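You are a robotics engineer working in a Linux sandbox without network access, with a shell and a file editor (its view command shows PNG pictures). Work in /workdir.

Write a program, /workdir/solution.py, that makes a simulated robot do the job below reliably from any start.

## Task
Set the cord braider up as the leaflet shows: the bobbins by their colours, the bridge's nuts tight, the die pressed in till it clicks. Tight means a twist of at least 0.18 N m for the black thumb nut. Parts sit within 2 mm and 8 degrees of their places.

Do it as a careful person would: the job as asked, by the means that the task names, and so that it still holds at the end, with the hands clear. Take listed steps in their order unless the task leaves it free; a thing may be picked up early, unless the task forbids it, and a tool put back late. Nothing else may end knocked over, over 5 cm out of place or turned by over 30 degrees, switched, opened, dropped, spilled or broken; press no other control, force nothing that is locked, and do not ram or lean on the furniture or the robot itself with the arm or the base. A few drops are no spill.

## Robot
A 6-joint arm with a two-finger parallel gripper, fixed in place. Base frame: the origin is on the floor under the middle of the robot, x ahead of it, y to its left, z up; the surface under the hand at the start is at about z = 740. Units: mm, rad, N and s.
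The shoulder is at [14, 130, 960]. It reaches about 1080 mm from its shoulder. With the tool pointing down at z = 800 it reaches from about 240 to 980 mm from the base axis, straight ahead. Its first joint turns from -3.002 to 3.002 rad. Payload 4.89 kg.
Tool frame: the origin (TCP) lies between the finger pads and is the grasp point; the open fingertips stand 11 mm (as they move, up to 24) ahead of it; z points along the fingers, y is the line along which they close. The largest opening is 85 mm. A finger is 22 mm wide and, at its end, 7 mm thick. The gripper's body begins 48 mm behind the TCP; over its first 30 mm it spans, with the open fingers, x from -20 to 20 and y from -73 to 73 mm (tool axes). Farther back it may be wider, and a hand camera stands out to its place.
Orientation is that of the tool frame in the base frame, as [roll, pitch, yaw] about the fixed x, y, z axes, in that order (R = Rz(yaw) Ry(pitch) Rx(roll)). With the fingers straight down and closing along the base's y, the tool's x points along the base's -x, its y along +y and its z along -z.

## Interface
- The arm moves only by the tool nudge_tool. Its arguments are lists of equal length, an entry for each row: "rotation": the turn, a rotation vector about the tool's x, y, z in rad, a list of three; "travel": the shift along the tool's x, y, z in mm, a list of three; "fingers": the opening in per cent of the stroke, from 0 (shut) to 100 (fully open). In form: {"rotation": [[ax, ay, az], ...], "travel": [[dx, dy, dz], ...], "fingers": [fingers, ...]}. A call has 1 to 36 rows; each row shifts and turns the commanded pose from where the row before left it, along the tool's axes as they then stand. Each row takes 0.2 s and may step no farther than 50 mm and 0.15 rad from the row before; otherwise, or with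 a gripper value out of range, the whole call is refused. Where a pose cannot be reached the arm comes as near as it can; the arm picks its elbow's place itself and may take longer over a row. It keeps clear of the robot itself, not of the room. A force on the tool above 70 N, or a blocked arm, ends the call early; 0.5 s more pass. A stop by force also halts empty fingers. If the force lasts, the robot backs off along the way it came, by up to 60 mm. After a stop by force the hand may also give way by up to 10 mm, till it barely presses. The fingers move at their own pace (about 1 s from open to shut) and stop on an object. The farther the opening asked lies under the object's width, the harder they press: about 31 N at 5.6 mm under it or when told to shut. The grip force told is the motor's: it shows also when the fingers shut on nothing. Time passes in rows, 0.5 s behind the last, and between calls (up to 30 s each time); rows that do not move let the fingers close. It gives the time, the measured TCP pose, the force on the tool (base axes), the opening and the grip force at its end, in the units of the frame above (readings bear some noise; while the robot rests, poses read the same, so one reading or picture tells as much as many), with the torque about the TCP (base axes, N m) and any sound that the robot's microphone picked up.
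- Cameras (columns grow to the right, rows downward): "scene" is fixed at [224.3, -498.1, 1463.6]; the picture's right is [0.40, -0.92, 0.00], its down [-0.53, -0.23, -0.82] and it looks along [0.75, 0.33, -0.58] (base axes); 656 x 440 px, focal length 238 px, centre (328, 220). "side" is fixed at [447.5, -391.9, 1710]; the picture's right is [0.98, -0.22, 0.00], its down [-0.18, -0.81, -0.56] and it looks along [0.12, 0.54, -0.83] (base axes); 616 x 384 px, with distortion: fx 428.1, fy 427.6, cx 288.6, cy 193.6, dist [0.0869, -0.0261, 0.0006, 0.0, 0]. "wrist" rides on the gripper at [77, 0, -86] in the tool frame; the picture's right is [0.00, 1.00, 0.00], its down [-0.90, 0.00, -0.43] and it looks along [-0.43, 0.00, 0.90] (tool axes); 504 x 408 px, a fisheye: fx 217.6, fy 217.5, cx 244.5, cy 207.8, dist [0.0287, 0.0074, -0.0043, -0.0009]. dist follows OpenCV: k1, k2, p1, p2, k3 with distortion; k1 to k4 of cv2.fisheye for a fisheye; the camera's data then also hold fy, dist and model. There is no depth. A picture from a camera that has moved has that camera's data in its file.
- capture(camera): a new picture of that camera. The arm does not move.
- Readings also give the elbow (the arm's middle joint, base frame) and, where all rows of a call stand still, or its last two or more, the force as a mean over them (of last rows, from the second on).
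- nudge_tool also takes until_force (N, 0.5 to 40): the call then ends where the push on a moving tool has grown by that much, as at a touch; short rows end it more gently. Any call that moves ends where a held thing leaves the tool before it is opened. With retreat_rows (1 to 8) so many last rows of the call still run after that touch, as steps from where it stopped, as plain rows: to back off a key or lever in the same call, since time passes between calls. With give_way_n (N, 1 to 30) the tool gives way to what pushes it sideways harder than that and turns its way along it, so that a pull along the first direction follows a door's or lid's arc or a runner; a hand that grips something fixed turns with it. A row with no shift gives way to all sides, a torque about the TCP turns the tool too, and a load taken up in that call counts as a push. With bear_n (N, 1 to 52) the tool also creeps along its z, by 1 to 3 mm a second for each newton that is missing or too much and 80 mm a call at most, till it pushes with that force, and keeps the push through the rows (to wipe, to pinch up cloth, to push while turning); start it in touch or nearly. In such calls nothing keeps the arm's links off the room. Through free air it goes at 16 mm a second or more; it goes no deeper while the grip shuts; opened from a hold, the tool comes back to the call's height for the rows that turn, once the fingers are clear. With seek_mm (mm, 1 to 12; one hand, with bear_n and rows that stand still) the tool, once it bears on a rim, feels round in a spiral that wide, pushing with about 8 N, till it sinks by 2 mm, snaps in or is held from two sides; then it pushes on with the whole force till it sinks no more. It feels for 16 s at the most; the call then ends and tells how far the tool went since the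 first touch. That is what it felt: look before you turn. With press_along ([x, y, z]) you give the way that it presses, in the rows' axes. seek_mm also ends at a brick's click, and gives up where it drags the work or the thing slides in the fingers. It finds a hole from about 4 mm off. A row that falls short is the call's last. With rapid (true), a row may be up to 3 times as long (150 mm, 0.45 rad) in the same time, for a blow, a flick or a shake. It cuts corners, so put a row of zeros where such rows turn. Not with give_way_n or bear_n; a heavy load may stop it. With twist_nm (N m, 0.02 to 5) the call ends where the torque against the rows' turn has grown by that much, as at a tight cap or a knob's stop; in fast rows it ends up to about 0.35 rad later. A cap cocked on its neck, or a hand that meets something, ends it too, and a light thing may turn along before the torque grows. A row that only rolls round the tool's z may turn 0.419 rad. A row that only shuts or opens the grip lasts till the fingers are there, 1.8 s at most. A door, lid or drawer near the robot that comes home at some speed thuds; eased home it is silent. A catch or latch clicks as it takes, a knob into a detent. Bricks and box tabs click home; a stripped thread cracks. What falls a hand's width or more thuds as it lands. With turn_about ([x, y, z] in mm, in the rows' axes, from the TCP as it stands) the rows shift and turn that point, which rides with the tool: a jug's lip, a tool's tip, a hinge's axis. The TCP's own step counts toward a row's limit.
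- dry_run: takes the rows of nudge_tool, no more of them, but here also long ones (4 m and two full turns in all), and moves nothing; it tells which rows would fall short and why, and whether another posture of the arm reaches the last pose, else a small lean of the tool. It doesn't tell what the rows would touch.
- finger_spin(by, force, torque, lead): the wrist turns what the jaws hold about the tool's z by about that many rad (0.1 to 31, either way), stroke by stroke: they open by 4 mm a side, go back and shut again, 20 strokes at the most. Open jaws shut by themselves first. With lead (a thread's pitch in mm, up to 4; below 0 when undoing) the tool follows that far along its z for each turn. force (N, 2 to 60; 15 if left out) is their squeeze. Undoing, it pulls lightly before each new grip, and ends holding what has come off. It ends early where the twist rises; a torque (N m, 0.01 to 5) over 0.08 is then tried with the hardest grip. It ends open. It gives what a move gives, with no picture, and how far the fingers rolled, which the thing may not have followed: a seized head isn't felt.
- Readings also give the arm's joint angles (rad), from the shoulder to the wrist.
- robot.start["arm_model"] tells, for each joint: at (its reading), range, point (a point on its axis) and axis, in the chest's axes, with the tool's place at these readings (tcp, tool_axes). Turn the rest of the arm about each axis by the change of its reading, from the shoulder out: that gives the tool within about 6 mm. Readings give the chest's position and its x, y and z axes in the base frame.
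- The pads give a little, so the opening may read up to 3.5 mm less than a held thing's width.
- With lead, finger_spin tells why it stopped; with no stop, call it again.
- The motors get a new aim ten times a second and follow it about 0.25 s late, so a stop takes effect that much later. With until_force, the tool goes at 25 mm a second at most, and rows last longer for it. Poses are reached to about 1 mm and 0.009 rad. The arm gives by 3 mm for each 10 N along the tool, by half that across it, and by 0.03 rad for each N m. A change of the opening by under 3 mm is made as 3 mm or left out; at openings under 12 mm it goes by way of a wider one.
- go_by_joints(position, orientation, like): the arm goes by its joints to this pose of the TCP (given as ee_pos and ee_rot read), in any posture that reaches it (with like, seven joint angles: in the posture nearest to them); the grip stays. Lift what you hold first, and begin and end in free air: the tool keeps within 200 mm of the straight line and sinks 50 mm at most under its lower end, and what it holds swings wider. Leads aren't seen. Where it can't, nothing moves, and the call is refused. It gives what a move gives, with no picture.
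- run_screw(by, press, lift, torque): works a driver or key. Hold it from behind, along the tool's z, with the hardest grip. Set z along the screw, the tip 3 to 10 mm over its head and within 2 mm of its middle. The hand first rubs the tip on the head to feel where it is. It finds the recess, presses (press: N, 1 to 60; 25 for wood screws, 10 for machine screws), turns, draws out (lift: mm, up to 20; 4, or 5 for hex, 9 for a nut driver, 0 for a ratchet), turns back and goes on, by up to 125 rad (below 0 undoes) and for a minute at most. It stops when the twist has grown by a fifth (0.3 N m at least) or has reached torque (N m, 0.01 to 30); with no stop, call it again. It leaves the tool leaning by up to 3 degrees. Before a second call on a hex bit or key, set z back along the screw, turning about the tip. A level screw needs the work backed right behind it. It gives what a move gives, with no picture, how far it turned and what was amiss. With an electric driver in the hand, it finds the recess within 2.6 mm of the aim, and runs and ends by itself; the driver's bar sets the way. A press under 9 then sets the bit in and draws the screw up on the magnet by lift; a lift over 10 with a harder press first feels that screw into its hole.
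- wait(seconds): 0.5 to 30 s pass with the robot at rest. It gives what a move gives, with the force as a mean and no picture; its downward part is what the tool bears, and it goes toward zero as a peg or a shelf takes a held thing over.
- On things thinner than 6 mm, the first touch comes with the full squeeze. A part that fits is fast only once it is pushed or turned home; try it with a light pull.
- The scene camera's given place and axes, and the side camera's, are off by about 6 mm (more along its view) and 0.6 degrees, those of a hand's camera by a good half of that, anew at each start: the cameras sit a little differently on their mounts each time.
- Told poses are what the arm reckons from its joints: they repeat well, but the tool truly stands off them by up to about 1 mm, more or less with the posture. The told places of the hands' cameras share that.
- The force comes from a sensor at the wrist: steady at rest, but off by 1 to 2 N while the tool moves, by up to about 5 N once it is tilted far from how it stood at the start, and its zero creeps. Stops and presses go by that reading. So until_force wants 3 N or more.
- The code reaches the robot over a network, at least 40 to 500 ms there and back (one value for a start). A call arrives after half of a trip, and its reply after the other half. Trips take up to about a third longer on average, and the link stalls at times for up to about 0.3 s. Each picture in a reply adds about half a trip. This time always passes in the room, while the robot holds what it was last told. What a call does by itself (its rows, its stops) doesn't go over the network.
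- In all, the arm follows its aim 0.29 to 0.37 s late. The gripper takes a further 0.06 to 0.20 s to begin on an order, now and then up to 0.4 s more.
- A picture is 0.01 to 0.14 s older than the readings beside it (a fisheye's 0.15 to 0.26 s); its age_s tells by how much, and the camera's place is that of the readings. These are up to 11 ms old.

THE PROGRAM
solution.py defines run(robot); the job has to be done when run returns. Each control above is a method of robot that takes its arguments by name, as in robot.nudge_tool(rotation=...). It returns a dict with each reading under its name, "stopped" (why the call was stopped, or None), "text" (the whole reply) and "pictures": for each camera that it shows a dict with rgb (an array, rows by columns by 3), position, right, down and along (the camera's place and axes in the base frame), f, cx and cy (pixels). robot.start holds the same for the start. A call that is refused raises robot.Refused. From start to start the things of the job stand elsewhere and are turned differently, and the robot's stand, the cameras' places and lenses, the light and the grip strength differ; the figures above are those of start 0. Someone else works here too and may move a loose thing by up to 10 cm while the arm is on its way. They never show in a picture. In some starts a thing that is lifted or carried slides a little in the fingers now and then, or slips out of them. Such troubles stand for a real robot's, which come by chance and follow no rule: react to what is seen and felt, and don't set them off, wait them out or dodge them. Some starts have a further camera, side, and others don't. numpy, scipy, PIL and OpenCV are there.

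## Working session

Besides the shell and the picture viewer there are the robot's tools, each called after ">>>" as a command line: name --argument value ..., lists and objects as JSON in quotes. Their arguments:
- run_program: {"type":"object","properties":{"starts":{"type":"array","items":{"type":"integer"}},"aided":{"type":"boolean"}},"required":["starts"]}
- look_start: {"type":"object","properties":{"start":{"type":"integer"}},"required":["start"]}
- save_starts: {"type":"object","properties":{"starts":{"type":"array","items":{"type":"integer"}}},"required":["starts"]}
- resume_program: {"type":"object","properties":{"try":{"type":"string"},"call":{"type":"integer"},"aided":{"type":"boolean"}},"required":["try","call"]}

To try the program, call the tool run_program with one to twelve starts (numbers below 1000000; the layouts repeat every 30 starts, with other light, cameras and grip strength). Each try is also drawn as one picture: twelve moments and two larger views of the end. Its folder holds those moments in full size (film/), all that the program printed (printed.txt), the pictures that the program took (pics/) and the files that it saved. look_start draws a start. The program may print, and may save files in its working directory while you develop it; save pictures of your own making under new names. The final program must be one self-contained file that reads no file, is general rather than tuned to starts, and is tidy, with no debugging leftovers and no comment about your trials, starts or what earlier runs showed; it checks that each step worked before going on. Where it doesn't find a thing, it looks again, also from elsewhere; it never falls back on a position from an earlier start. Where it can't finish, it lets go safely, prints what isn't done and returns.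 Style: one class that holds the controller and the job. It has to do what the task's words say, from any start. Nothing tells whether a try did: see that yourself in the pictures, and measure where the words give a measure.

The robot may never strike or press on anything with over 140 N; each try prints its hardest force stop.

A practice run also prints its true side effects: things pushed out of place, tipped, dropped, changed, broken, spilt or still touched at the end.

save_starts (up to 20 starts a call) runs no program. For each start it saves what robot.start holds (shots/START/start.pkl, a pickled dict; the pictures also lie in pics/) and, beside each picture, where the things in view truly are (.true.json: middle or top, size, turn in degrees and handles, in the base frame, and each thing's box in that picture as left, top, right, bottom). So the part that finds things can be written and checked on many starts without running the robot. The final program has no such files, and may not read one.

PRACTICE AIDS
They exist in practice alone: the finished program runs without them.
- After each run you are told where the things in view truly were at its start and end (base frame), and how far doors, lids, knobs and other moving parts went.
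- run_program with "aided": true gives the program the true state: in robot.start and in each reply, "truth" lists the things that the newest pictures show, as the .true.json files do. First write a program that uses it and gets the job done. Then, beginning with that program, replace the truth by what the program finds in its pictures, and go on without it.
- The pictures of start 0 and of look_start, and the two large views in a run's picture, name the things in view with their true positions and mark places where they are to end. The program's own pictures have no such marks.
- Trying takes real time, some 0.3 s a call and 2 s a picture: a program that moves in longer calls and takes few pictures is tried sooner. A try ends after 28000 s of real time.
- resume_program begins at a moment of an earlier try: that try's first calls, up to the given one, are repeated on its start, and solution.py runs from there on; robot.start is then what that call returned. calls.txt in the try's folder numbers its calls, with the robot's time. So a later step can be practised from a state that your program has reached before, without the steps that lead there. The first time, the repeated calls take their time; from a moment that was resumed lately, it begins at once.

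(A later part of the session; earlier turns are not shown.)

>>> run_program --starts '[180,181,182,183,184,185,186,187,188,189,190,191]'

```text
start 180: the program ran to its end; ended at 904 s after 327 calls; force stops 0; side effects: none; picture: runs/049_start180/film.png
truly, at the start (base frame, mm): scarlet bobbin middle [548.0, 250.0, 768.0], turned -18.0 degrees; ivory bobbin middle [502.0, 425.0, 768.0], turned -148.0 degrees; navy bobbin middle [903.0, 439.0, 768.0], turned 10.0 degrees; lemon bobbin middle [718.0, 279.0, 768.0], turned -92.0 degrees; ivory bobbin middle [805.0, 276.0, 771.0], turned -166.0 degrees; scarlet bobbin middle [748.0, 397.0, 776.0], turned -90.0 degrees; lemon bobbin middle [681.0, 467.0, 768.0], turned 76.0 degrees; navy bobbin middle [531.0, 329.0, 768.0], turned 101.0 degrees; die bridge middle [721.0, -58.0, 762.0], turned -3.0 degrees; black thumb nut middle [462.0, -137.0, 747.0], turned 93.0 degrees; black thumb nut middle [713.0, -188.0, 747.0], turned 122.0 degrees; braiding die middle [737.0, -117.0, 759.0], turned -86.0 degrees
truly, at the end (base frame, mm): scarlet bobbin middle [649.0, 153.0, 820.0], turned -14.0 degrees; ivory bobbin middle [786.0, 96.0, 820.0], turned -145.0 degrees; navy bobbin middle [690.0, 56.0, 820.0], turned -50.0 degrees; lemon bobbin middle [746.0, 194.0, 820.0], turned 38.0 degrees; ivory bobbin middle [690.0, 193.0, 820.0], turned -166.0 degrees; scarlet bobbin middle [747.0, 56.0, 820.0], turned -76.0 degrees; lemon bobbin middle [650.0, 96.0, 820.0], turned 36.0 degrees; navy bobbin middle [786.0, 153.0, 820.0], turned 101.0 degrees; die bridge middle [718.0, 124.0, 894.0], turned -90.0 degrees; black thumb nut middle [718.0, 245.0, 905.0], turned 62.0 degrees; black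 thumb nut middle [718.0, 5.0, 905.0], turned 87.0 degrees; braiding die middle [718.0, 124.0, 900.0], turned -123.0 degrees
The braider is set up.

start 181: the program ran to its end; ended at 968 s after 339 calls; force stops 0; side effects: none; picture: runs/049_start181/film.png
truly, at the start (base frame, mm): scarlet bobbin middle [252.0, 707.0, 776.0], turned -45.0 degrees; ivory bobbin middle [64.0, 642.0, 768.0], turned -87.0 degrees; navy bobbin middle [291.0, 912.0, 755.0], turned 28.0 degrees; lemon bobbin middle [334.0, 728.0, 771.0], turned -150.0 degrees; ivory bobbin middle [343.0, 799.0, 776.0], turned -45.0 degrees; scarlet bobbin middle [225.0, 857.0, 768.0], turned -16.0 degrees; lemon bobbin middle [223.0, 759.0, 776.0], turned -24.0 degrees; navy bobbin middle [178.0, 586.0, 768.0], turned -174.0 degrees; die bridge middle [559.0, 462.0, 762.0], turned 43.0 degrees; black thumb nut middle [364.0, 316.0, 747.0], turned 161.0 degrees; black thumb nut middle [579.0, 367.0, 751.0], turned 111.0 degrees; braiding die middle [682.0, 421.0, 749.0], turned 43.0 degrees; bridge board middle [577.0, 442.0, 749.0], turned -47.0 degrees
truly, at the end (base frame, mm): scarlet bobbin middle [351.0, 567.0, 820.0], turned -45.0 degrees; ivory bobbin middle [488.0, 624.0, 820.0], turned -82.0 degrees; navy bobbin middle [448.0, 528.0, 820.0], turned -120.0 degrees; lemon bobbin middle [391.0, 528.0, 820.0], turned -154.0 degrees; ivory bobbin middle [351.0, 625.0, 820.0], turned -45.0 degrees; scarlet bobbin middle [487.0, 568.0, 820.0], turned -21.0 degrees; lemon bobbin middle [391.0, 664.0, 820.0], turned -23.0 degrees; navy bobbin middle [447.0, 664.0, 820.0], turned -169.0 degrees; die bridge middle [419.0, 596.0, 894.0], turned -45.0 degrees;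 black thumb nut middle [334.0, 681.0, 905.0], turned 128.0 degrees; black thumb nut middle [504.0, 511.0, 905.0], turned 101.0 degrees; braiding die middle [419.0, 596.0, 900.0], turned 53.0 degrees
The braider is set up.

start 182: the program ran to its end; ended at 1212 s after 462 calls; force stops 0; side effects: none; picture: runs/049_start182/film.png
truly, at the start (base frame, mm): scarlet bobbin middle [787.0, -393.0, 768.0], turned -99.0 degrees; ivory bobbin middle [788.0, -227.0, 776.0], turned -135.0 degrees; navy bobbin middle [989.0, -446.0, 768.0], turned -75.0 degrees; lemon bobbin middle [835.0, -364.0, 776.0], turned -135.0 degrees; ivory bobbin middle [899.0, -428.0, 776.0], turned 132.0 degrees; scarlet bobbin middle [923.0, -282.0, 755.0], turned -49.0 degrees; lemon bobbin middle [876.0, -228.0, 755.0], turned -36.0 degrees; navy bobbin middle [631.0, -203.0, 768.0], turned -133.0 degrees; die bridge middle [530.0, -626.0, 762.0], turned -45.0 degrees; black thumb nut middle [277.0, -526.0, 747.0], turned 150.0 degrees; black thumb nut middle [433.0, -648.0, 751.0], turned 179.0 degrees; braiding die middle [550.0, -803.0, 749.0], turned 129.0 degrees
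truly, at the end (base frame, mm): scarlet bobbin middle [638.0, -422.0, 820.0], turned -94.0 degrees; ivory bobbin middle [695.0, -558.0, 820.0], turned -125.0 degrees; navy bobbin middle [735.0, -518.0, 820.0], turned -85.0 degrees; lemon bobbin middle [735.0, -462.0, 820.0], turned -165.0 degrees; ivory bobbin middle [695.0, -421.0, 820.0], turned 152.0 degrees; scarlet bobbin middle [639.0, -558.0, 820.0], turned -90.0 degrees; lemon bobbin middle [598.0, -462.0, 820.0], turned 85.0 degrees; navy bobbin middle [599.0, -518.0, 820.0], turned -178.0 degrees; die bridge middle [667.0, -490.0, 894.0], turned -135.0 degrees; black thumb nut middle [752.0, -405.0, 905.0], turned 117.0 degrees; black thumb nut middle [582.0, -575.0, 905.0], turned 158.0 degrees; braiding die middle [667.0, -490.0, 900.0], turned 119.0 degrees
Trying again: the nut part is not in the fingers
The braider is set up.

start 183: the program ran to its end; ended at 1098 s after 440 calls; force stops 0; side effects: none; picture: runs/049_start183/film.png
truly, at the start (base frame, mm): scarlet bobbin middle [316.0, 715.0, 768.0], turned -66.0 degrees; ivory bobbin middle [133.0, 664.0, 768.0], turned 67.0 degrees; navy bobbin middle [365.0, 894.0, 776.0], turned 110.0 degrees; lemon bobbin middle [329.0, 800.0, 776.0], turned -45.0 degrees; ivory bobbin middle [406.0, 813.0, 771.0], turned -90.0 degrees; scarlet bobbin middle [183.0, 823.0, 768.0], turned -81.0 degrees; lemon bobbin middle [238.0, 799.0, 776.0], turned -45.0 degrees; navy bobbin middle [245.0, 642.0, 755.0], turned -163.0 degrees; die bridge middle [591.0, 495.0, 762.0], turned 45.0 degrees; black thumb nut middle [388.0, 355.0, 747.0], turned -139.0 degrees; black thumb nut middle [595.0, 334.0, 747.0], turned 66.0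 degrees; braiding die middle [668.0, 448.0, 750.0], turned -6.0 degrees; brass bush middle [642.0, 281.0, 754.0], turned -45.0 degrees; pinion spindle middle [720.0, 359.0, 775.0], turned -45.0 degrees; brass bush middle [681.0, 243.0, 754.0], turned -45.0 degrees; pinion spindle middle [759.0, 320.0, 775.0], turned -45.0 degrees
truly, at the end (base frame, mm): scarlet bobbin middle [386.0, 603.0, 820.0], turned -70.0 degrees; ivory bobbin middle [387.0, 660.0, 820.0], turned 66.0 degrees; navy bobbin middle [483.0, 699.0, 820.0], turned 105.0 degrees; lemon bobbin middle [426.0, 699.0, 820.0], turned -75.0 degrees; ivory bobbin middle [523.0, 660.0, 820.0], turned -96.0 degrees; scarlet bobbin middle [523.0, 603.0, 820.0], turned -87.0 degrees; lemon bobbin middle [426.0, 563.0, 820.0], turned -54.0 degrees; navy bobbin middle [483.0, 563.0, 820.0], turned 5.0 degrees; die bridge middle [455.0, 631.0, 894.0], turned 135.0 degrees; black thumb nut middle [540.0, 547.0, 905.0], turned 3.0 degrees; black thumb nut middle [370.0, 716.0, 905.0], turned 29.0 degrees; braiding die middle [455.0, 631.0, 900.0], turned -6.0 degrees
Trying again: the nut part is not in the fingers
The braider is set up.

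start 184: the program ran to its end; ended at 982 s after 302 calls; force stops 0; side effects: none; picture: runs/049_start184/film.png
truly, at the start (base frame, mm): scarlet bobbin middle [216.0, 691.0, 776.0], turned -127.0 degrees; ivory bobbin middle [90.0, 586.0, 768.0], turned -61.0 degrees; navy bobbin middle [229.0, 808.0, 776.0], turned 136.0 degrees; lemon bobbin middle [237.0, 627.0, 768.0], turned -119.0 degrees; ivory bobbin middle [300.0, 787.0, 776.0], turned 97.0 degrees; scarlet bobbin middle [181.0, 780.0, 776.0], turned -41.0 degrees; lemon bobbin middle [169.0, 713.0, 776.0], turned 45.0 degrees; navy bobbin middle [179.0, 521.0, 768.0], turned 171.0 degrees; die bridge middle [510.0, 435.0, 762.0], turned 46.0 degrees; black thumb nut middle [480.0, 324.0, 755.0], turned -44.0 degrees; black thumb nut middle [569.0, 328.0, 747.0], turned 58.0 degrees; braiding die middle [699.0, 430.0, 749.0], turned -109.0 degrees; bobbin board middle [184.0, 735.0, 751.0], turned -41.0 degrees
truly, at the end (base frame, mm): scarlet bobbin middle [316.0, 532.0, 820.0], turned -130.0 degrees; ivory bobbin middle [452.0, 589.0, 820.0], turned -85.0 degrees; navy bobbin middle [412.0, 492.0, 820.0], turned 141.0 degrees; lemon bobbin middle [355.0, 629.0, 820.0], turned -124.0 degrees; ivory bobbin middle [315.0, 589.0, 820.0], turned 57.0 degrees; scarlet bobbin middle [452.0, 533.0, 820.0], turned -66.0 degrees; lemon bobbin middle [355.0, 492.0, 820.0], turned 40.0 degrees; navy bobbin middle [412.0, 629.0, 820.0], turned -151.0 degrees; die bridge middle [384.0, 560.0, 894.0], turned 135.0 degrees; black thumb nut middle [469.0, 476.0, 905.0], turned -73.0 degrees; black thumb nut middle [299.0, 646.0, 905.0], turned 22.0 degrees; braiding die middle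 [384.0, 560.0, 900.0], turned -109.0 degrees
The braider is set up.

start 185: the program ran to its end; ended at 981 s after 330 calls; force stops 0; side effects: none; picture: runs/049_start185/film.png
truly, at the start (base frame, mm): scarlet bobbin middle [76.0, 703.0, 776.0], turned -176.0 degrees; ivory bobbin middle [-10.0, 682.0, 768.0], turned 132.0 degrees; navy bobbin middle [188.0, 891.0, 776.0], turned -45.0 degrees; lemon bobbin middle [134.0, 810.0, 776.0], turned 152.0 degrees; ivory bobbin middle [232.0, 867.0, 776.0], turned -70.0 degrees; scarlet bobbin middle [44.0, 824.0, 755.0], turned -135.0 degrees; lemon bobbin middle [-11.0, 781.0, 768.0], turned 148.0 degrees; navy bobbin middle [78.0, 455.0, 768.0], turned 30.0 degrees; die bridge middle [397.0, 412.0, 762.0], turned 55.0 degrees; black thumb nut middle [368.0, 263.0, 755.0], turned 148.0 degrees; black thumb nut middle [427.0, 309.0, 752.0], turned 127.0 degrees; braiding die middle [495.0, 475.0, 757.0], turned -36.0 degrees
truly, at the end (base frame, mm): scarlet bobbin middle [245.0, 603.0, 820.0], turned 179.0 degrees; ivory bobbin middle [382.0, 660.0, 820.0], turned 131.0 degrees; navy bobbin middle [342.0, 700.0, 820.0], turned -65.0 degrees; lemon bobbin middle [285.0, 700.0, 820.0], turned 137.0 degrees; ivory bobbin middle [245.0, 660.0, 820.0], turned -71.0 degrees; scarlet bobbin middle [382.0, 603.0, 820.0], turned 135.0 degrees; lemon bobbin middle [285.0, 563.0, 820.0], turned 103.0 degrees; navy bobbin middle [342.0, 563.0, 820.0], turned 20.0 degrees; die bridge middle [314.0, 631.0, 894.0], turned 135.0 degrees; black thumb nut middle [228.0, 716.0, 905.0], turned 121.0 degrees; black thumb nut middle [398.0, 547.0, 905.0], turned 107.0 degrees; braiding die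 middle [314.0, 631.0, 900.0], turned -36.0 degrees
The braider is set up.

start 186: the program ran to its end; ended at 2622 s after 789 calls; force stops 0; side effects: none; picture: runs/049_start186/film.png
truly, at the start (base frame, mm): scarlet bobbin middle [584.0, 344.0, 768.0], turned -139.0 degrees; ivory bobbin middle [632.0, 555.0, 768.0], turned -3.0 degrees; navy bobbin middle [810.0, 551.0, 768.0], turned -150.0 degrees; lemon bobbin middle [790.0, 440.0, 776.0], turned -96.0 degrees; ivory bobbin middle [836.0, 385.0, 768.0], turned -84.0 degrees; scarlet bobbin middle [713.0, 550.0, 768.0], turned 168.0 degrees; lemon bobbin middle [702.0, 490.0, 776.0], turned 100.0 degrees; navy bobbin middle [631.0, 385.0, 771.0], turned -142.0 degrees; die bridge middle [619.0, 37.0, 762.0], turned 5.0 degrees; black thumb nut middle [562.0, -17.0, 755.0], turned -37.0 degrees; black thumb nut middle [632.0, -46.0, 751.0], turned 40.0 degrees; braiding die middle [703.0, -60.0, 751.0], turned 7.0 degrees
truly, at the end (base frame, mm): scarlet bobbin middle [649.0, 254.0, 820.0], turned -139.0 degrees; ivory bobbin middle [786.0, 197.0, 820.0], turned -13.0 degrees; navy bobbin middle [786.0, 254.0, 820.0], turned -150.0 degrees; lemon bobbin middle [649.0, 197.0, 820.0], turned -76.0 degrees; ivory bobbin middle [690.0, 294.0, 820.0], turned -88.0 degrees; scarlet bobbin middle [746.0, 157.0, 820.0], turned 168.0 degrees; lemon bobbin middle [746.0, 294.0, 820.0], turned 95.0 degrees; navy bobbin middle [689.0, 157.0, 820.0], turned -94.0 degrees; die bridge middle [717.0, 225.0, 894.0], turned 90.0 degrees; black thumb nut middle [718.0, 345.0, 905.0], turned -34.0 degrees; black thumb nut middle [718.0, 105.0, 905.0], turned 61.0 degrees; braiding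 die middle [717.0, 225.0, 900.0], turned 75.0 degrees; bridge board middle [621.0, 10.0, 749.0], turned -85.0 degrees
Trying again: the hand met something over the lemon part
Trying again: the die part is not where it was
Trying again: the die part is not where it was
Trying again: the hand has no room at the die part
Trying again: the die part is not where it was
The braider is set up.

start 187: the program ran to its end; ended at 988 s after 342 calls; force stops 0; side effects: none; picture: runs/049_start187/film.png
truly, at the start (base frame, mm): scarlet bobbin middle [287.0, 675.0, 776.0], turned 76.0 degrees; ivory bobbin middle [116.0, 609.0, 768.0], turned 97.0 degrees; navy bobbin middle [324.0, 832.0, 768.0], turned -166.0 degrees; lemon bobbin middle [378.0, 639.0, 770.0], turned -158.0 degrees; ivory bobbin middle [441.0, 699.0, 770.0], turned 36.0 degrees; scarlet bobbin middle [266.0, 776.0, 768.0], turned 115.0 degrees; lemon bobbin middle [203.0, 719.0, 768.0], turned -70.0 degrees; navy bobbin middle [164.0, 518.0, 768.0], turned 67.0 degrees; die bridge middle [626.0, 389.0, 762.0], turned 45.0 degrees; black thumb nut middle [586.0, 265.0, 755.0], turned 30.0 degrees; black thumb nut middle [662.0, 349.0, 755.0], turned -17.0 degrees; braiding die middle [726.0, 357.0, 749.0], turned 130.0 degrees; bobbin board middle [319.0, 693.0, 751.0], turned -45.0 degrees
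truly, at the end (base frame, mm): scarlet bobbin middle [422.0, 497.0, 820.0], turned 71.0 degrees; ivory bobbin middle [422.0, 554.0, 820.0], turned 81.0 degrees; navy bobbin middle [518.0, 594.0, 820.0], turned -179.0 degrees; lemon bobbin middle [461.0, 457.0, 820.0], turned -10.0 degrees; ivory bobbin middle [558.0, 553.0, 820.0], turned 30.0 degrees; scarlet bobbin middle [559.0, 497.0, 820.0], turned -79.0 degrees; lemon bobbin middle [462.0, 594.0, 820.0], turned -35.0 degrees; navy bobbin middle [518.0, 457.0, 820.0], turned 71.0 degrees; die bridge middle [490.0, 526.0, 894.0], turned -45.0 degrees; black thumb nut middle [405.0, 610.0, 905.0], turned -12.0 degrees; black thumb nut middle [575.0, 441.0, 905.0], turned -59.0 degrees; braiding die middle [490.0, 526.0, 900.0], turned 120.0 degrees
The braider is set up.

start 188: the program ran to its end; ended at 943 s after 370 calls; force stops 0; side effects: none; picture: runs/049_start188/film.png
truly, at the start (base frame, mm): scarlet bobbin middle [733.0, 383.0, 776.0], turned -90.0 degrees; ivory bobbin middle [566.0, 434.0, 768.0], turned -27.0 degrees; navy bobbin middle [1006.0, 479.0, 768.0], turned 97.0 degrees; lemon bobbin middle [806.0, 327.0, 768.0], turned -94.0 degrees; ivory bobbin middle [883.0, 327.0, 768.0], turned -144.0 degrees; scarlet bobbin middle [813.0, 433.0, 776.0], turned 120.0 degrees; lemon bobbin middle [832.0, 506.0, 768.0], turned -12.0 degrees; navy bobbin middle [616.0, 248.0, 768.0], turned -64.0 degrees; die bridge middle [747.0, -26.0, 762.0], turned 5.0 degrees; black thumb nut middle [606.0, -118.0, 750.0], turned 38.0 degrees; black thumb nut middle [736.0, -98.0, 755.0], turned 170.0 degrees; braiding die middle [841.0, -110.0, 749.0], turned -177.0 degrees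; bridge board middle [749.0, -53.0, 749.0], turned -85.0 degrees
truly, at the end (base frame, mm): scarlet bobbin middle [700.0, 204.0, 820.0], turned -86.0 degrees; ivory bobbin middle [836.0, 147.0, 820.0], turned -42.0 degrees; navy bobbin middle [740.0, 106.0, 820.0], turned 92.0 degrees; lemon bobbin middle [796.0, 244.0, 820.0], turned -85.0 degrees; ivory bobbin middle [740.0, 244.0, 820.0], turned -143.0 degrees; scarlet bobbin middle [796.0, 107.0, 820.0], turned 95.0 degrees; lemon bobbin middle [700.0, 147.0, 820.0], turned -3.0 degrees; navy bobbin middle [836.0, 203.0, 820.0], turned -64.0 degrees; die bridge middle [769.0, 176.0, 894.0], turned 90.0 degrees; black thumb nut middle [768.0, 295.0, 905.0], turned 2.0 degrees; black thumb nut middle [768.0, 55.0, 905.0], turned 132.0 degrees; braiding die middle [769.0, 176.0, 900.0], turned -177.0 degrees
The braider is set up.

start 189: the program ran to its end; ended at 916 s after 347 calls; force stops 0; side effects: none; picture: runs/049_start189/film.png
truly, at the start (base frame, mm): scarlet bobbin middle [759.0, 416.0, 776.0], turned -89.0 degrees; ivory bobbin middle [690.0, 442.0, 776.0], turned -112.0 degrees; navy bobbin middle [971.0, 475.0, 768.0], turned 69.0 degrees; lemon bobbin middle [878.0, 329.0, 770.0], turned -54.0 degrees; ivory bobbin middle [955.0, 426.0, 755.0], turned -87.0 degrees; scarlet bobbin middle [844.0, 500.0, 776.0], turned 9.0 degrees; lemon bobbin middle [758.0, 480.0, 776.0], turned -89.0 degrees; navy bobbin middle [655.0, 169.0, 768.0], turned -123.0 degrees; die bridge middle [818.0, -18.0, 762.0], turned 0.0 degrees; black thumb nut middle [743.0, -71.0, 755.0], turned -69.0 degrees; black thumb nut middle [814.0, -121.0, 747.0], turned 54.0 degrees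; braiding die middle [944.0, -123.0, 749.0], turned 91.0 degrees; brass bush middle [703.0, -205.0, 754.0], turned -90.0 degrees; brass bush middle [703.0, -260.0, 754.0], turned -90.0 degrees
truly, at the end (base frame, mm): scarlet bobbin middle [749.0, 204.0, 820.0], turned -95.0 degrees; ivory bobbin middle [789.0, 244.0, 820.0], turned -112.0 degrees; navy bobbin middle [789.0, 107.0, 820.0], turned 43.0 degrees; lemon bobbin middle [749.0, 147.0, 820.0], turned -47.0 degrees; ivory bobbin middle [887.0, 147.0, 820.0], turned -48.0 degrees; scarlet bobbin middle [846.0, 107.0, 820.0], turned -131.0 degrees; lemon bobbin middle [846.0, 244.0, 820.0], turned -89.0 degrees; navy bobbin middle [886.0, 203.0, 820.0], turned -148.0 degrees; die bridge middle [818.0, 176.0, 894.0], turned 90.0 degrees; black thumb nut middle [818.0, 55.0, 905.0], turned -112.0 degrees; black thumb nut middle [818.0, 295.0, 905.0], turned 26.0 degrees; braiding die middle [818.0, 176.0, 900.0], turned 91.0 degrees
The braider is set up.

start 190: the program ran to its end; ended at 929 s after 331 calls; force stops 0; side effects: none; picture: runs/049_start190/film.png
truly, at the start (base frame, mm): scarlet bobbin middle [662.0, 346.0, 776.0], turned 21.0 degrees; ivory bobbin middle [483.0, 357.0, 768.0], turned 40.0 degrees; navy bobbin middle [814.0, 462.0, 772.0], turned 44.0 degrees; lemon bobbin middle [755.0, 276.0, 768.0], turned -99.0 degrees; ivory bobbin middle [835.0, 281.0, 768.0], turned 132.0 degrees; scarlet bobbin middle [763.0, 419.0, 776.0], turned -88.0 degrees; lemon bobbin middle [711.0, 402.0, 776.0], turned -69.0 degrees; navy bobbin middle [556.0, 366.0, 768.0], turned 136.0 degrees; die bridge middle [663.0, -75.0, 762.0], turned 3.0 degrees; black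 thumb nut middle [520.0, -147.0, 751.0], turned -77.0 degrees; black thumb nut middle [616.0, -145.0, 755.0], turned 31.0 degrees; braiding die middle [845.0, -181.0, 749.0], turned 143.0 degrees; brass bush middle [603.0, -255.0, 754.0], turned -90.0 degrees; brass bush middle [603.0, -310.0, 754.0], turned -90.0 degrees; brass bush middle [603.0, -365.0, 754.0], turned -90.0 degrees; pinion spindle middle [713.0, -255.0, 775.0], turned -90.0 degrees
truly, at the end (base frame, mm): scarlet bobbin middle [650.0, 154.0, 820.0], turned 26.0 degrees; ivory bobbin middle [787.0, 97.0, 820.0], turned 40.0 degrees; navy bobbin middle [689.0, 57.0, 820.0], turned -15.0 degrees; lemon bobbin middle [746.0, 193.0, 820.0], turned -90.0 degrees; ivory bobbin middle [690.0, 194.0, 820.0], turned 133.0 degrees; scarlet bobbin middle [746.0, 57.0, 820.0], turned -84.0 degrees; lemon bobbin middle [649.0, 97.0, 820.0], turned -79.0 degrees; navy bobbin middle [787.0, 154.0, 820.0], turned 135.0 degrees; die bridge middle [719.0, 125.0, 894.0], turned 90.0 degrees; black thumb nut middle [718.0, 245.0, 905.0], turned -110.0 degrees; black thumb nut middle [718.0, 5.0, 905.0], turned 0.0 degrees; braiding die middle [719.0, 125.0, 900.0], turned 143.0 degrees
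The braider is set up.

start 191: the program ran to its end; ended at 1062 s after 363 calls; force stops 0; side effects: none; picture: runs/049_start191/film.png
truly, at the start (base frame, mm): scarlet bobbin middle [274.0, 712.0, 776.0], turned 122.0 degrees; ivory bobbin middle [144.0, 563.0, 768.0], turned 84.0 degrees; navy bobbin middle [380.0, 933.0, 768.0], turned -51.0 degrees; lemon bobbin middle [345.0, 809.0, 776.0], turned -163.0 degrees; ivory bobbin middle [435.0, 771.0, 770.0], turned -155.0 degrees; scarlet bobbin middle [279.0, 860.0, 768.0], turned 47.0 degrees; lemon bobbin middle [226.0, 819.0, 768.0], turned -29.0 degrees; navy bobbin middle [189.0, 614.0, 768.0], turned -144.0 degrees; die bridge middle [636.0, 457.0, 762.0], turned 46.0 degrees; black thumb nut middle [418.0, 319.0, 747.0], turned 54.0 degrees; black thumb nut middle [641.0, 357.0, 755.0], turned 65.0 degrees; braiding die middle [716.0, 458.0, 760.0], turned -44.0 degrees
truly, at the end (base frame, mm): scarlet bobbin middle [421.0, 568.0, 820.0], turned 121.0 degrees; ivory bobbin middle [422.0, 625.0, 820.0], turned 130.0 degrees; navy bobbin middle [518.0, 664.0, 820.0], turned -10.0 degrees; lemon bobbin middle [462.0, 664.0, 820.0], turned -157.0 degrees; ivory bobbin middle [558.0, 624.0, 820.0], turned -163.0 degrees; scarlet bobbin middle [558.0, 568.0, 820.0], turned -148.0 degrees; lemon bobbin middle [461.0, 527.0, 820.0], turned -74.0 degrees; navy bobbin middle [518.0, 527.0, 820.0], turned 157.0 degrees; die bridge middle [490.0, 596.0, 894.0], turned 135.0 degrees; black thumb nut middle [405.0, 681.0, 905.0], turned 18.0 degrees; black thumb nut middle [575.0, 511.0, 905.0], turned 29.0 degrees; braiding die middle [490.0, 596.0, 900.0], turned -44.0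 degrees
Trying again: the navy part is not in the fingers
The braider is set up.
```

```bash
cd /workdir; cmp solution.py v/final_2.py && echo same; ls runs/049_start186 runs/049_start186/pics | head -30; cat runs/049_start186/printed.txt; for f in runs/049*/; do echo $f $(grep -c finger_spin $f/calls.txt) $(wc -l < $f/calls.txt); done; grep -n finger_spin runs/049_start186/calls.txt | awk '{printf "%s@%s ", $1,$2}'; echo; head -5 runs/049_start186/calls.txt
```

```text
same
runs/049_start186:
calls.txt
film
film.png
pics
printed.txt
solution.py

runs/049_start186/pics:
000_scene.json
000_scene.png
000_side.json
000_side.png
000_wrist.json
000_wrist.png
004_wrist.json
004_wrist.png
007_wrist.json
007_wrist.png
011_wrist.json
011_wrist.png
014_wrist.json
014_wrist.png
018_wrist.json
018_wrist.png
022_wrist.json
022_wrist.png
025_wrist.json
025_wrist.png
029_wrist.json
Trying again: the hand met something over the lemon part
Trying again: the die part is not where it was
Trying again: the die part is not where it was
Trying again: the hand has no room at the die part
Trying again: the die part is not where it was
The braider is set up.
runs/049_start180/ 8 327
runs/049_start181/ 8 339
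runs/049_start182/ 8 462
runs/049_start183/ 8 440
runs/049_start184/ 8 302
runs/049_start185/ 8 330
runs/049_start186/ 22 789
runs/049_start187/ 8 342
runs/049_start188/ 8 370
runs/049_start189/ 8 347
runs/049_start190/ 8 331
runs/049_start191/ 8 363
281:281@597.1 282:282@661.8 283:283@699.1 284:284@712.0 313:313@831.0 314:314@895.7 315:315@932.6 316:316@945.9 427:427@1256.3 430:430@1322.8 433:433@1372.5 453:453@1489.7 456:456@1556.6 459:459@1606.3 615:615@2015.5 616:616@2079.9 617:617@2117.4 618:618@2130.8 648:648@2249.2 649:649@2314.1 650:650@2350.7 651:651@2363.5 
1 4.6 s nudge_tool
2 5.8 s wait
3 6.1 s capture
4 8.5 s nudge_tool
5 9.7 s wait
```

View /workdir/runs/049_start186/film.png

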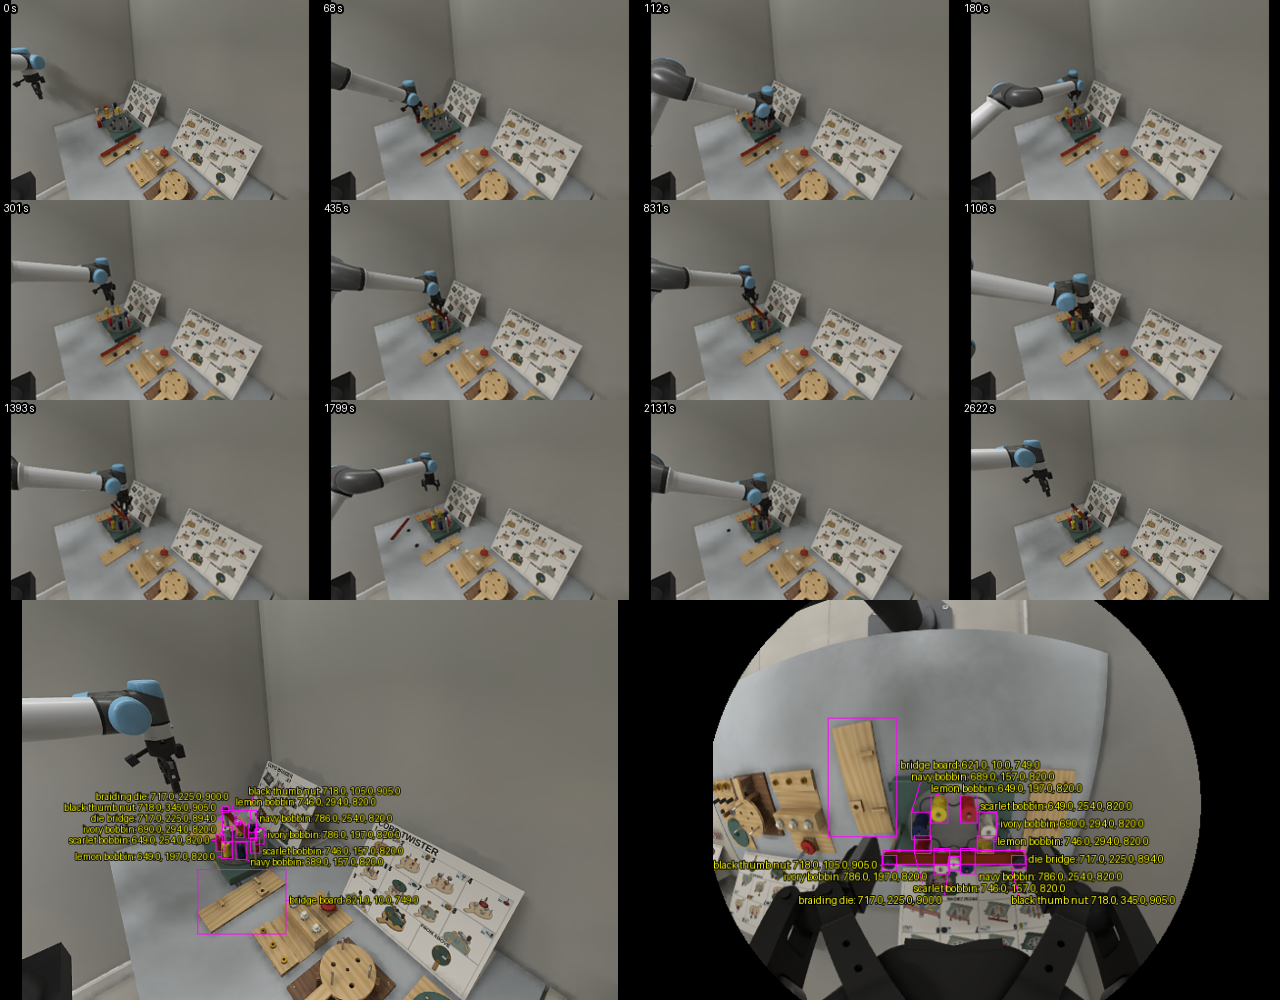

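```bash
cd /workdir; ls runs/049_start186/pics/*wrist.png | sed 's/.*\///;s/_wrist.png//' | awk '$1>315' | tr '\n' ' '; echo; cat runs/049_start186/pics/004_wrist.json | head -c 900; echo; sed -n '316,430p' runs/049_start186/calls.txt | awk '{printf "%s:%s:%s ", $1,$2,substr($4,1,3)}'; python - <<'E'
import glob,cv2,numpy as np
fs=[f for f in sorted(glob.glob('/workdir/runs/049_start186/pics/*wrist.png')) if 316<int(f.split('/')[-1][:3])<428]
ims=[]
for f in fs:
    im=cv2.resize(cv2.imread(f)[:,40:464],(318,306),interpolation=cv2.INTER_AREA); cv2.putText(im,f.split('/')[-1][:3],(2,16),0,.6,(0,255,255),2); ims.append(im)
while len(ims)%6: ims.append(0*ims[0])
cv2.imwrite('/workdir/o.png',np.vstack([np.hstack(ims[i:i+6]) for i in range(0,len(ims),6)]))
E
```

```text
331 334 337 342 350 367 370 373 376 379 382 385 389 392 395 398 401 404 407 410 414 417 420 424 428 431 434 437 440 444 447 450 453 456 459 462 465 468 472 490 498 519 526 534 547 550 553 556 560 563 566 569 572 575 578 581 584 587 590 594 597 600 603 606 609 612 615 618 621 624 627 631 644 648 651 654 658 665 683 686 689 693 701 718 721 724 727 730 733 736 739 742 745 748 751 754 757 760 763 766 769 773 781 789 792 795 799 806 814 817 820 824 832 839 843 846 849 852 
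{"position": [584.8, 221.4, 1090.2], "right": [-0.0007, 1.0, 0.0006], "down": [0.9035, 0.0004, 0.4286], "along": [0.4286, 0.0008, -0.9035], "f": 217.6, "cx": 244.5, "cy": 207.8, "fy": 217.5, "dist": [0.0287, 0.0074, -0.0043, -0.0009], "model": "fisheye", "age_s": 0.201}
316:945.9:fin 317:947.4:nud 318:949.2:nud 319:953.3:nud 320:954.5:wai 321:954.7:cap 322:959.5:nud 323:960.8:wai 324:961.0:cap 325:968.6:nud 326:969.9:wai 327:970.1:cap 328:977.8:nud 329:979.0:wai 330:979.2:cap 331:983.6:nud 332:984.8:wai 333:985.0:cap 334:987.3:nud 335:988.5:wai 336:988.7:cap 337:991.0:nud 338:992.2:wai 339:992.4:cap 340:995.2:nud 341:996.5:wai 342:996.7:cap 343:999.6:nud 344:1000.8:wai 345:1001.0:cap 346:1006.8:nud 347:1008.1:wai 348:1008.3:cap 349:1012.0:nud 350:1013.1:wai 351:1013.3:cap 352:1025.1:nud 353:1026.3:wai 354:1026.5:cap 355:1029.4:nud 356:1030.6:wai 357:1030.8:cap 358:1033.4:nud 359:1034.6:wai 360:1034.8:cap 361:1037.5:nud 362:1038.7:wai 363:1038.9:cap 364:1050.3:nud 365:1051.6:wai 366:1051.8:cap 367:1056.7:nud 368:1057.9:wai 369:1058.1:cap 370:1064.7:nud 371:1065.9:wai 372:1066.1:cap 373:1069.7:nud 374:1075.0:nud 375:1076.3:wai 376:1076.5:cap 377:1078.6:nud 378:1083.7:nud 379:1084.9:wai 380:1085.3:cap 381:1088.8:nud 382:1090.0:wai 383:1090.2:cap 384:1092.5:nud 385:1093.7:wai 386:1093.9:cap 387:1096.2:nud 388:1097.4:wai 389:1097.6:cap 390:1100.5:nud 391:1101.6:wai 392:1101.9:cap 393:1104.8:nud 394:1106.0:wai 395:1106.2:cap 396:1110.9:nud 397:1112.1:wai 398:1112.3:cap 399:1116.0:nud 400:1117.2:wai 401:1117.4:cap 402:1128.1:nud 403:1129.3:wai 404:1129.6:cap 405:1132.4:nud 406:1133.6:wai 407:1133.8:cap 408:1136.5:nud 409:1137.7:wai 410:1137.9:cap 411:1140.6:nud 412:1141.8:wai 413:1142.0:cap 414:1153.1:nud 415:1154.3:wai 416:1154.5:cap 417:1159.4:nud 418:1160.6:wai 419:1160.8:cap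 420:1169.1:nud 421:1170.3:wai 422:1170.5:cap 423:1180.5:nud 424:1182.4:nud 425:1183.5:nud 426:1185.3:nud 427:1256.3:fin 428:1258.1:nud 429:1259.2:nud 430:1322.8:fin 
```

View /workdir/o.png

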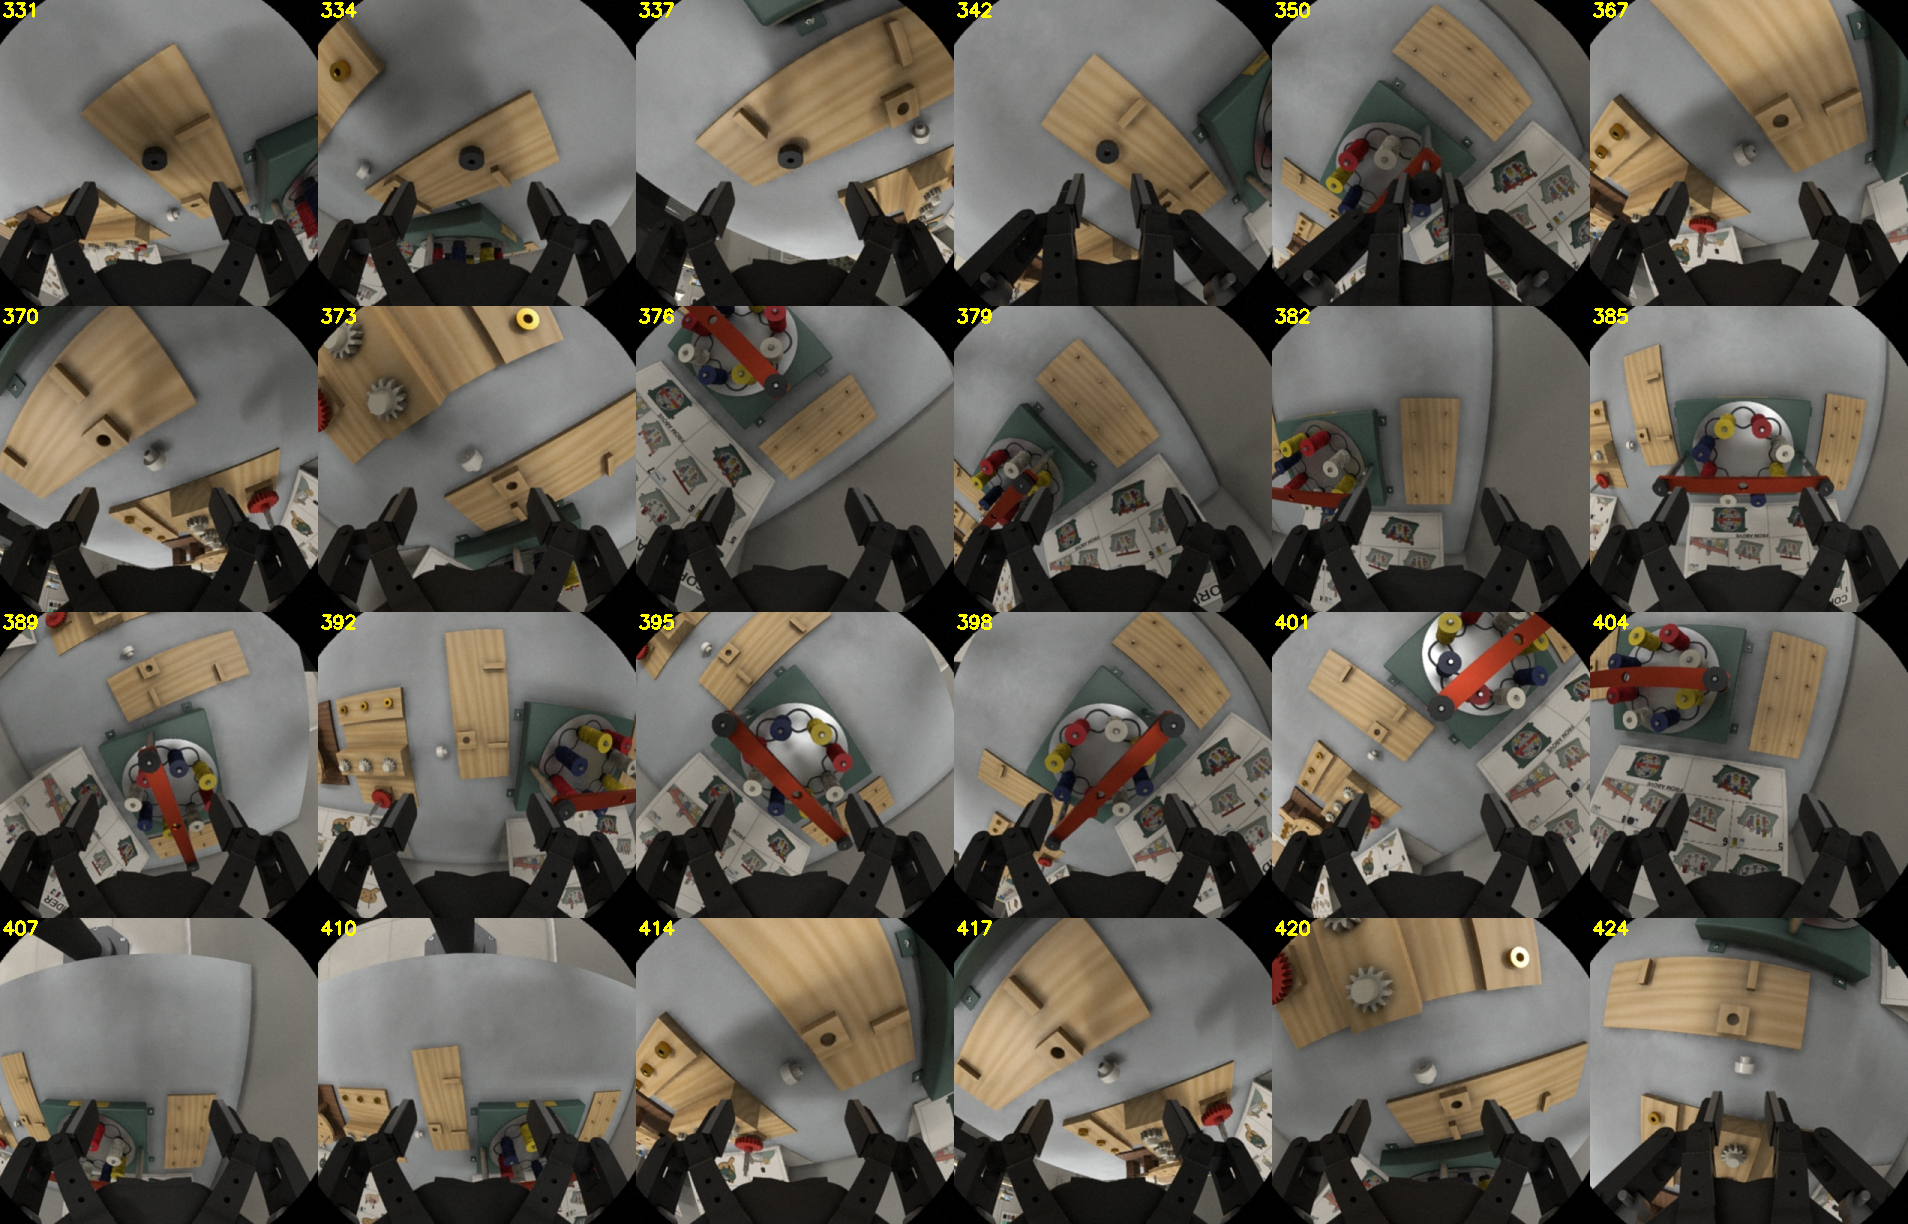

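```bash
cd /workdir && cmp solution.py v/final_2.py && echo same && wc solution.py a_head.py b_job.py && cat mk.sh && ls
```

```text
same
  1842  12286  99610 solution.py
   793   5577  40617 a_head.py
  1049   6709  58993 b_job.py
  3684  24572 199220 total
#!/bin/bash
cd /workdir; cat a_head.py b_job.py > core.py
if [ "$1" = final ]; then cp core.py solution.py; else cat core.py dev.py > solution.py; fi
python -m py_compile solution.py
L.sh
__pycache__
a_head.py
b_job.py
ba0.py
c0.py
cal.py
calib.pkl
calib2.pkl
chk.py
col.py
core.py
dev.py
exp.py
exp_bridge.py
fj.py
fl.py
lg.sh
lib.py
main.py
mk.sh
o.png
o1.txt
o2.txt
o39.txt
o42.txt
off.py
p0.npy
pics
res.py
runs
sh.py
shots
show.py
show2.py
solution.py
start0
t0.py
t1.py
t10.py
t11.py
t12.py
t13.py
t14.py
t15.py
t16.py
t17.py
t18.py
t19.py
t2.py
t20.py
t21.py
t22.py
t23.py
t24.py
t25.py
t26.py
t27.py
t28.py
t29.py
t3.py
t30.py
t31.py
t32.py
t33.py
t34.py
t35.py
t36.py
t37.py
t38.py
t39.py
t4.py
t40.py
t41.py
t42.py
t5.py
t6.py
t7.py
t8.py
t9.py
tl.py
v
vis.py
```

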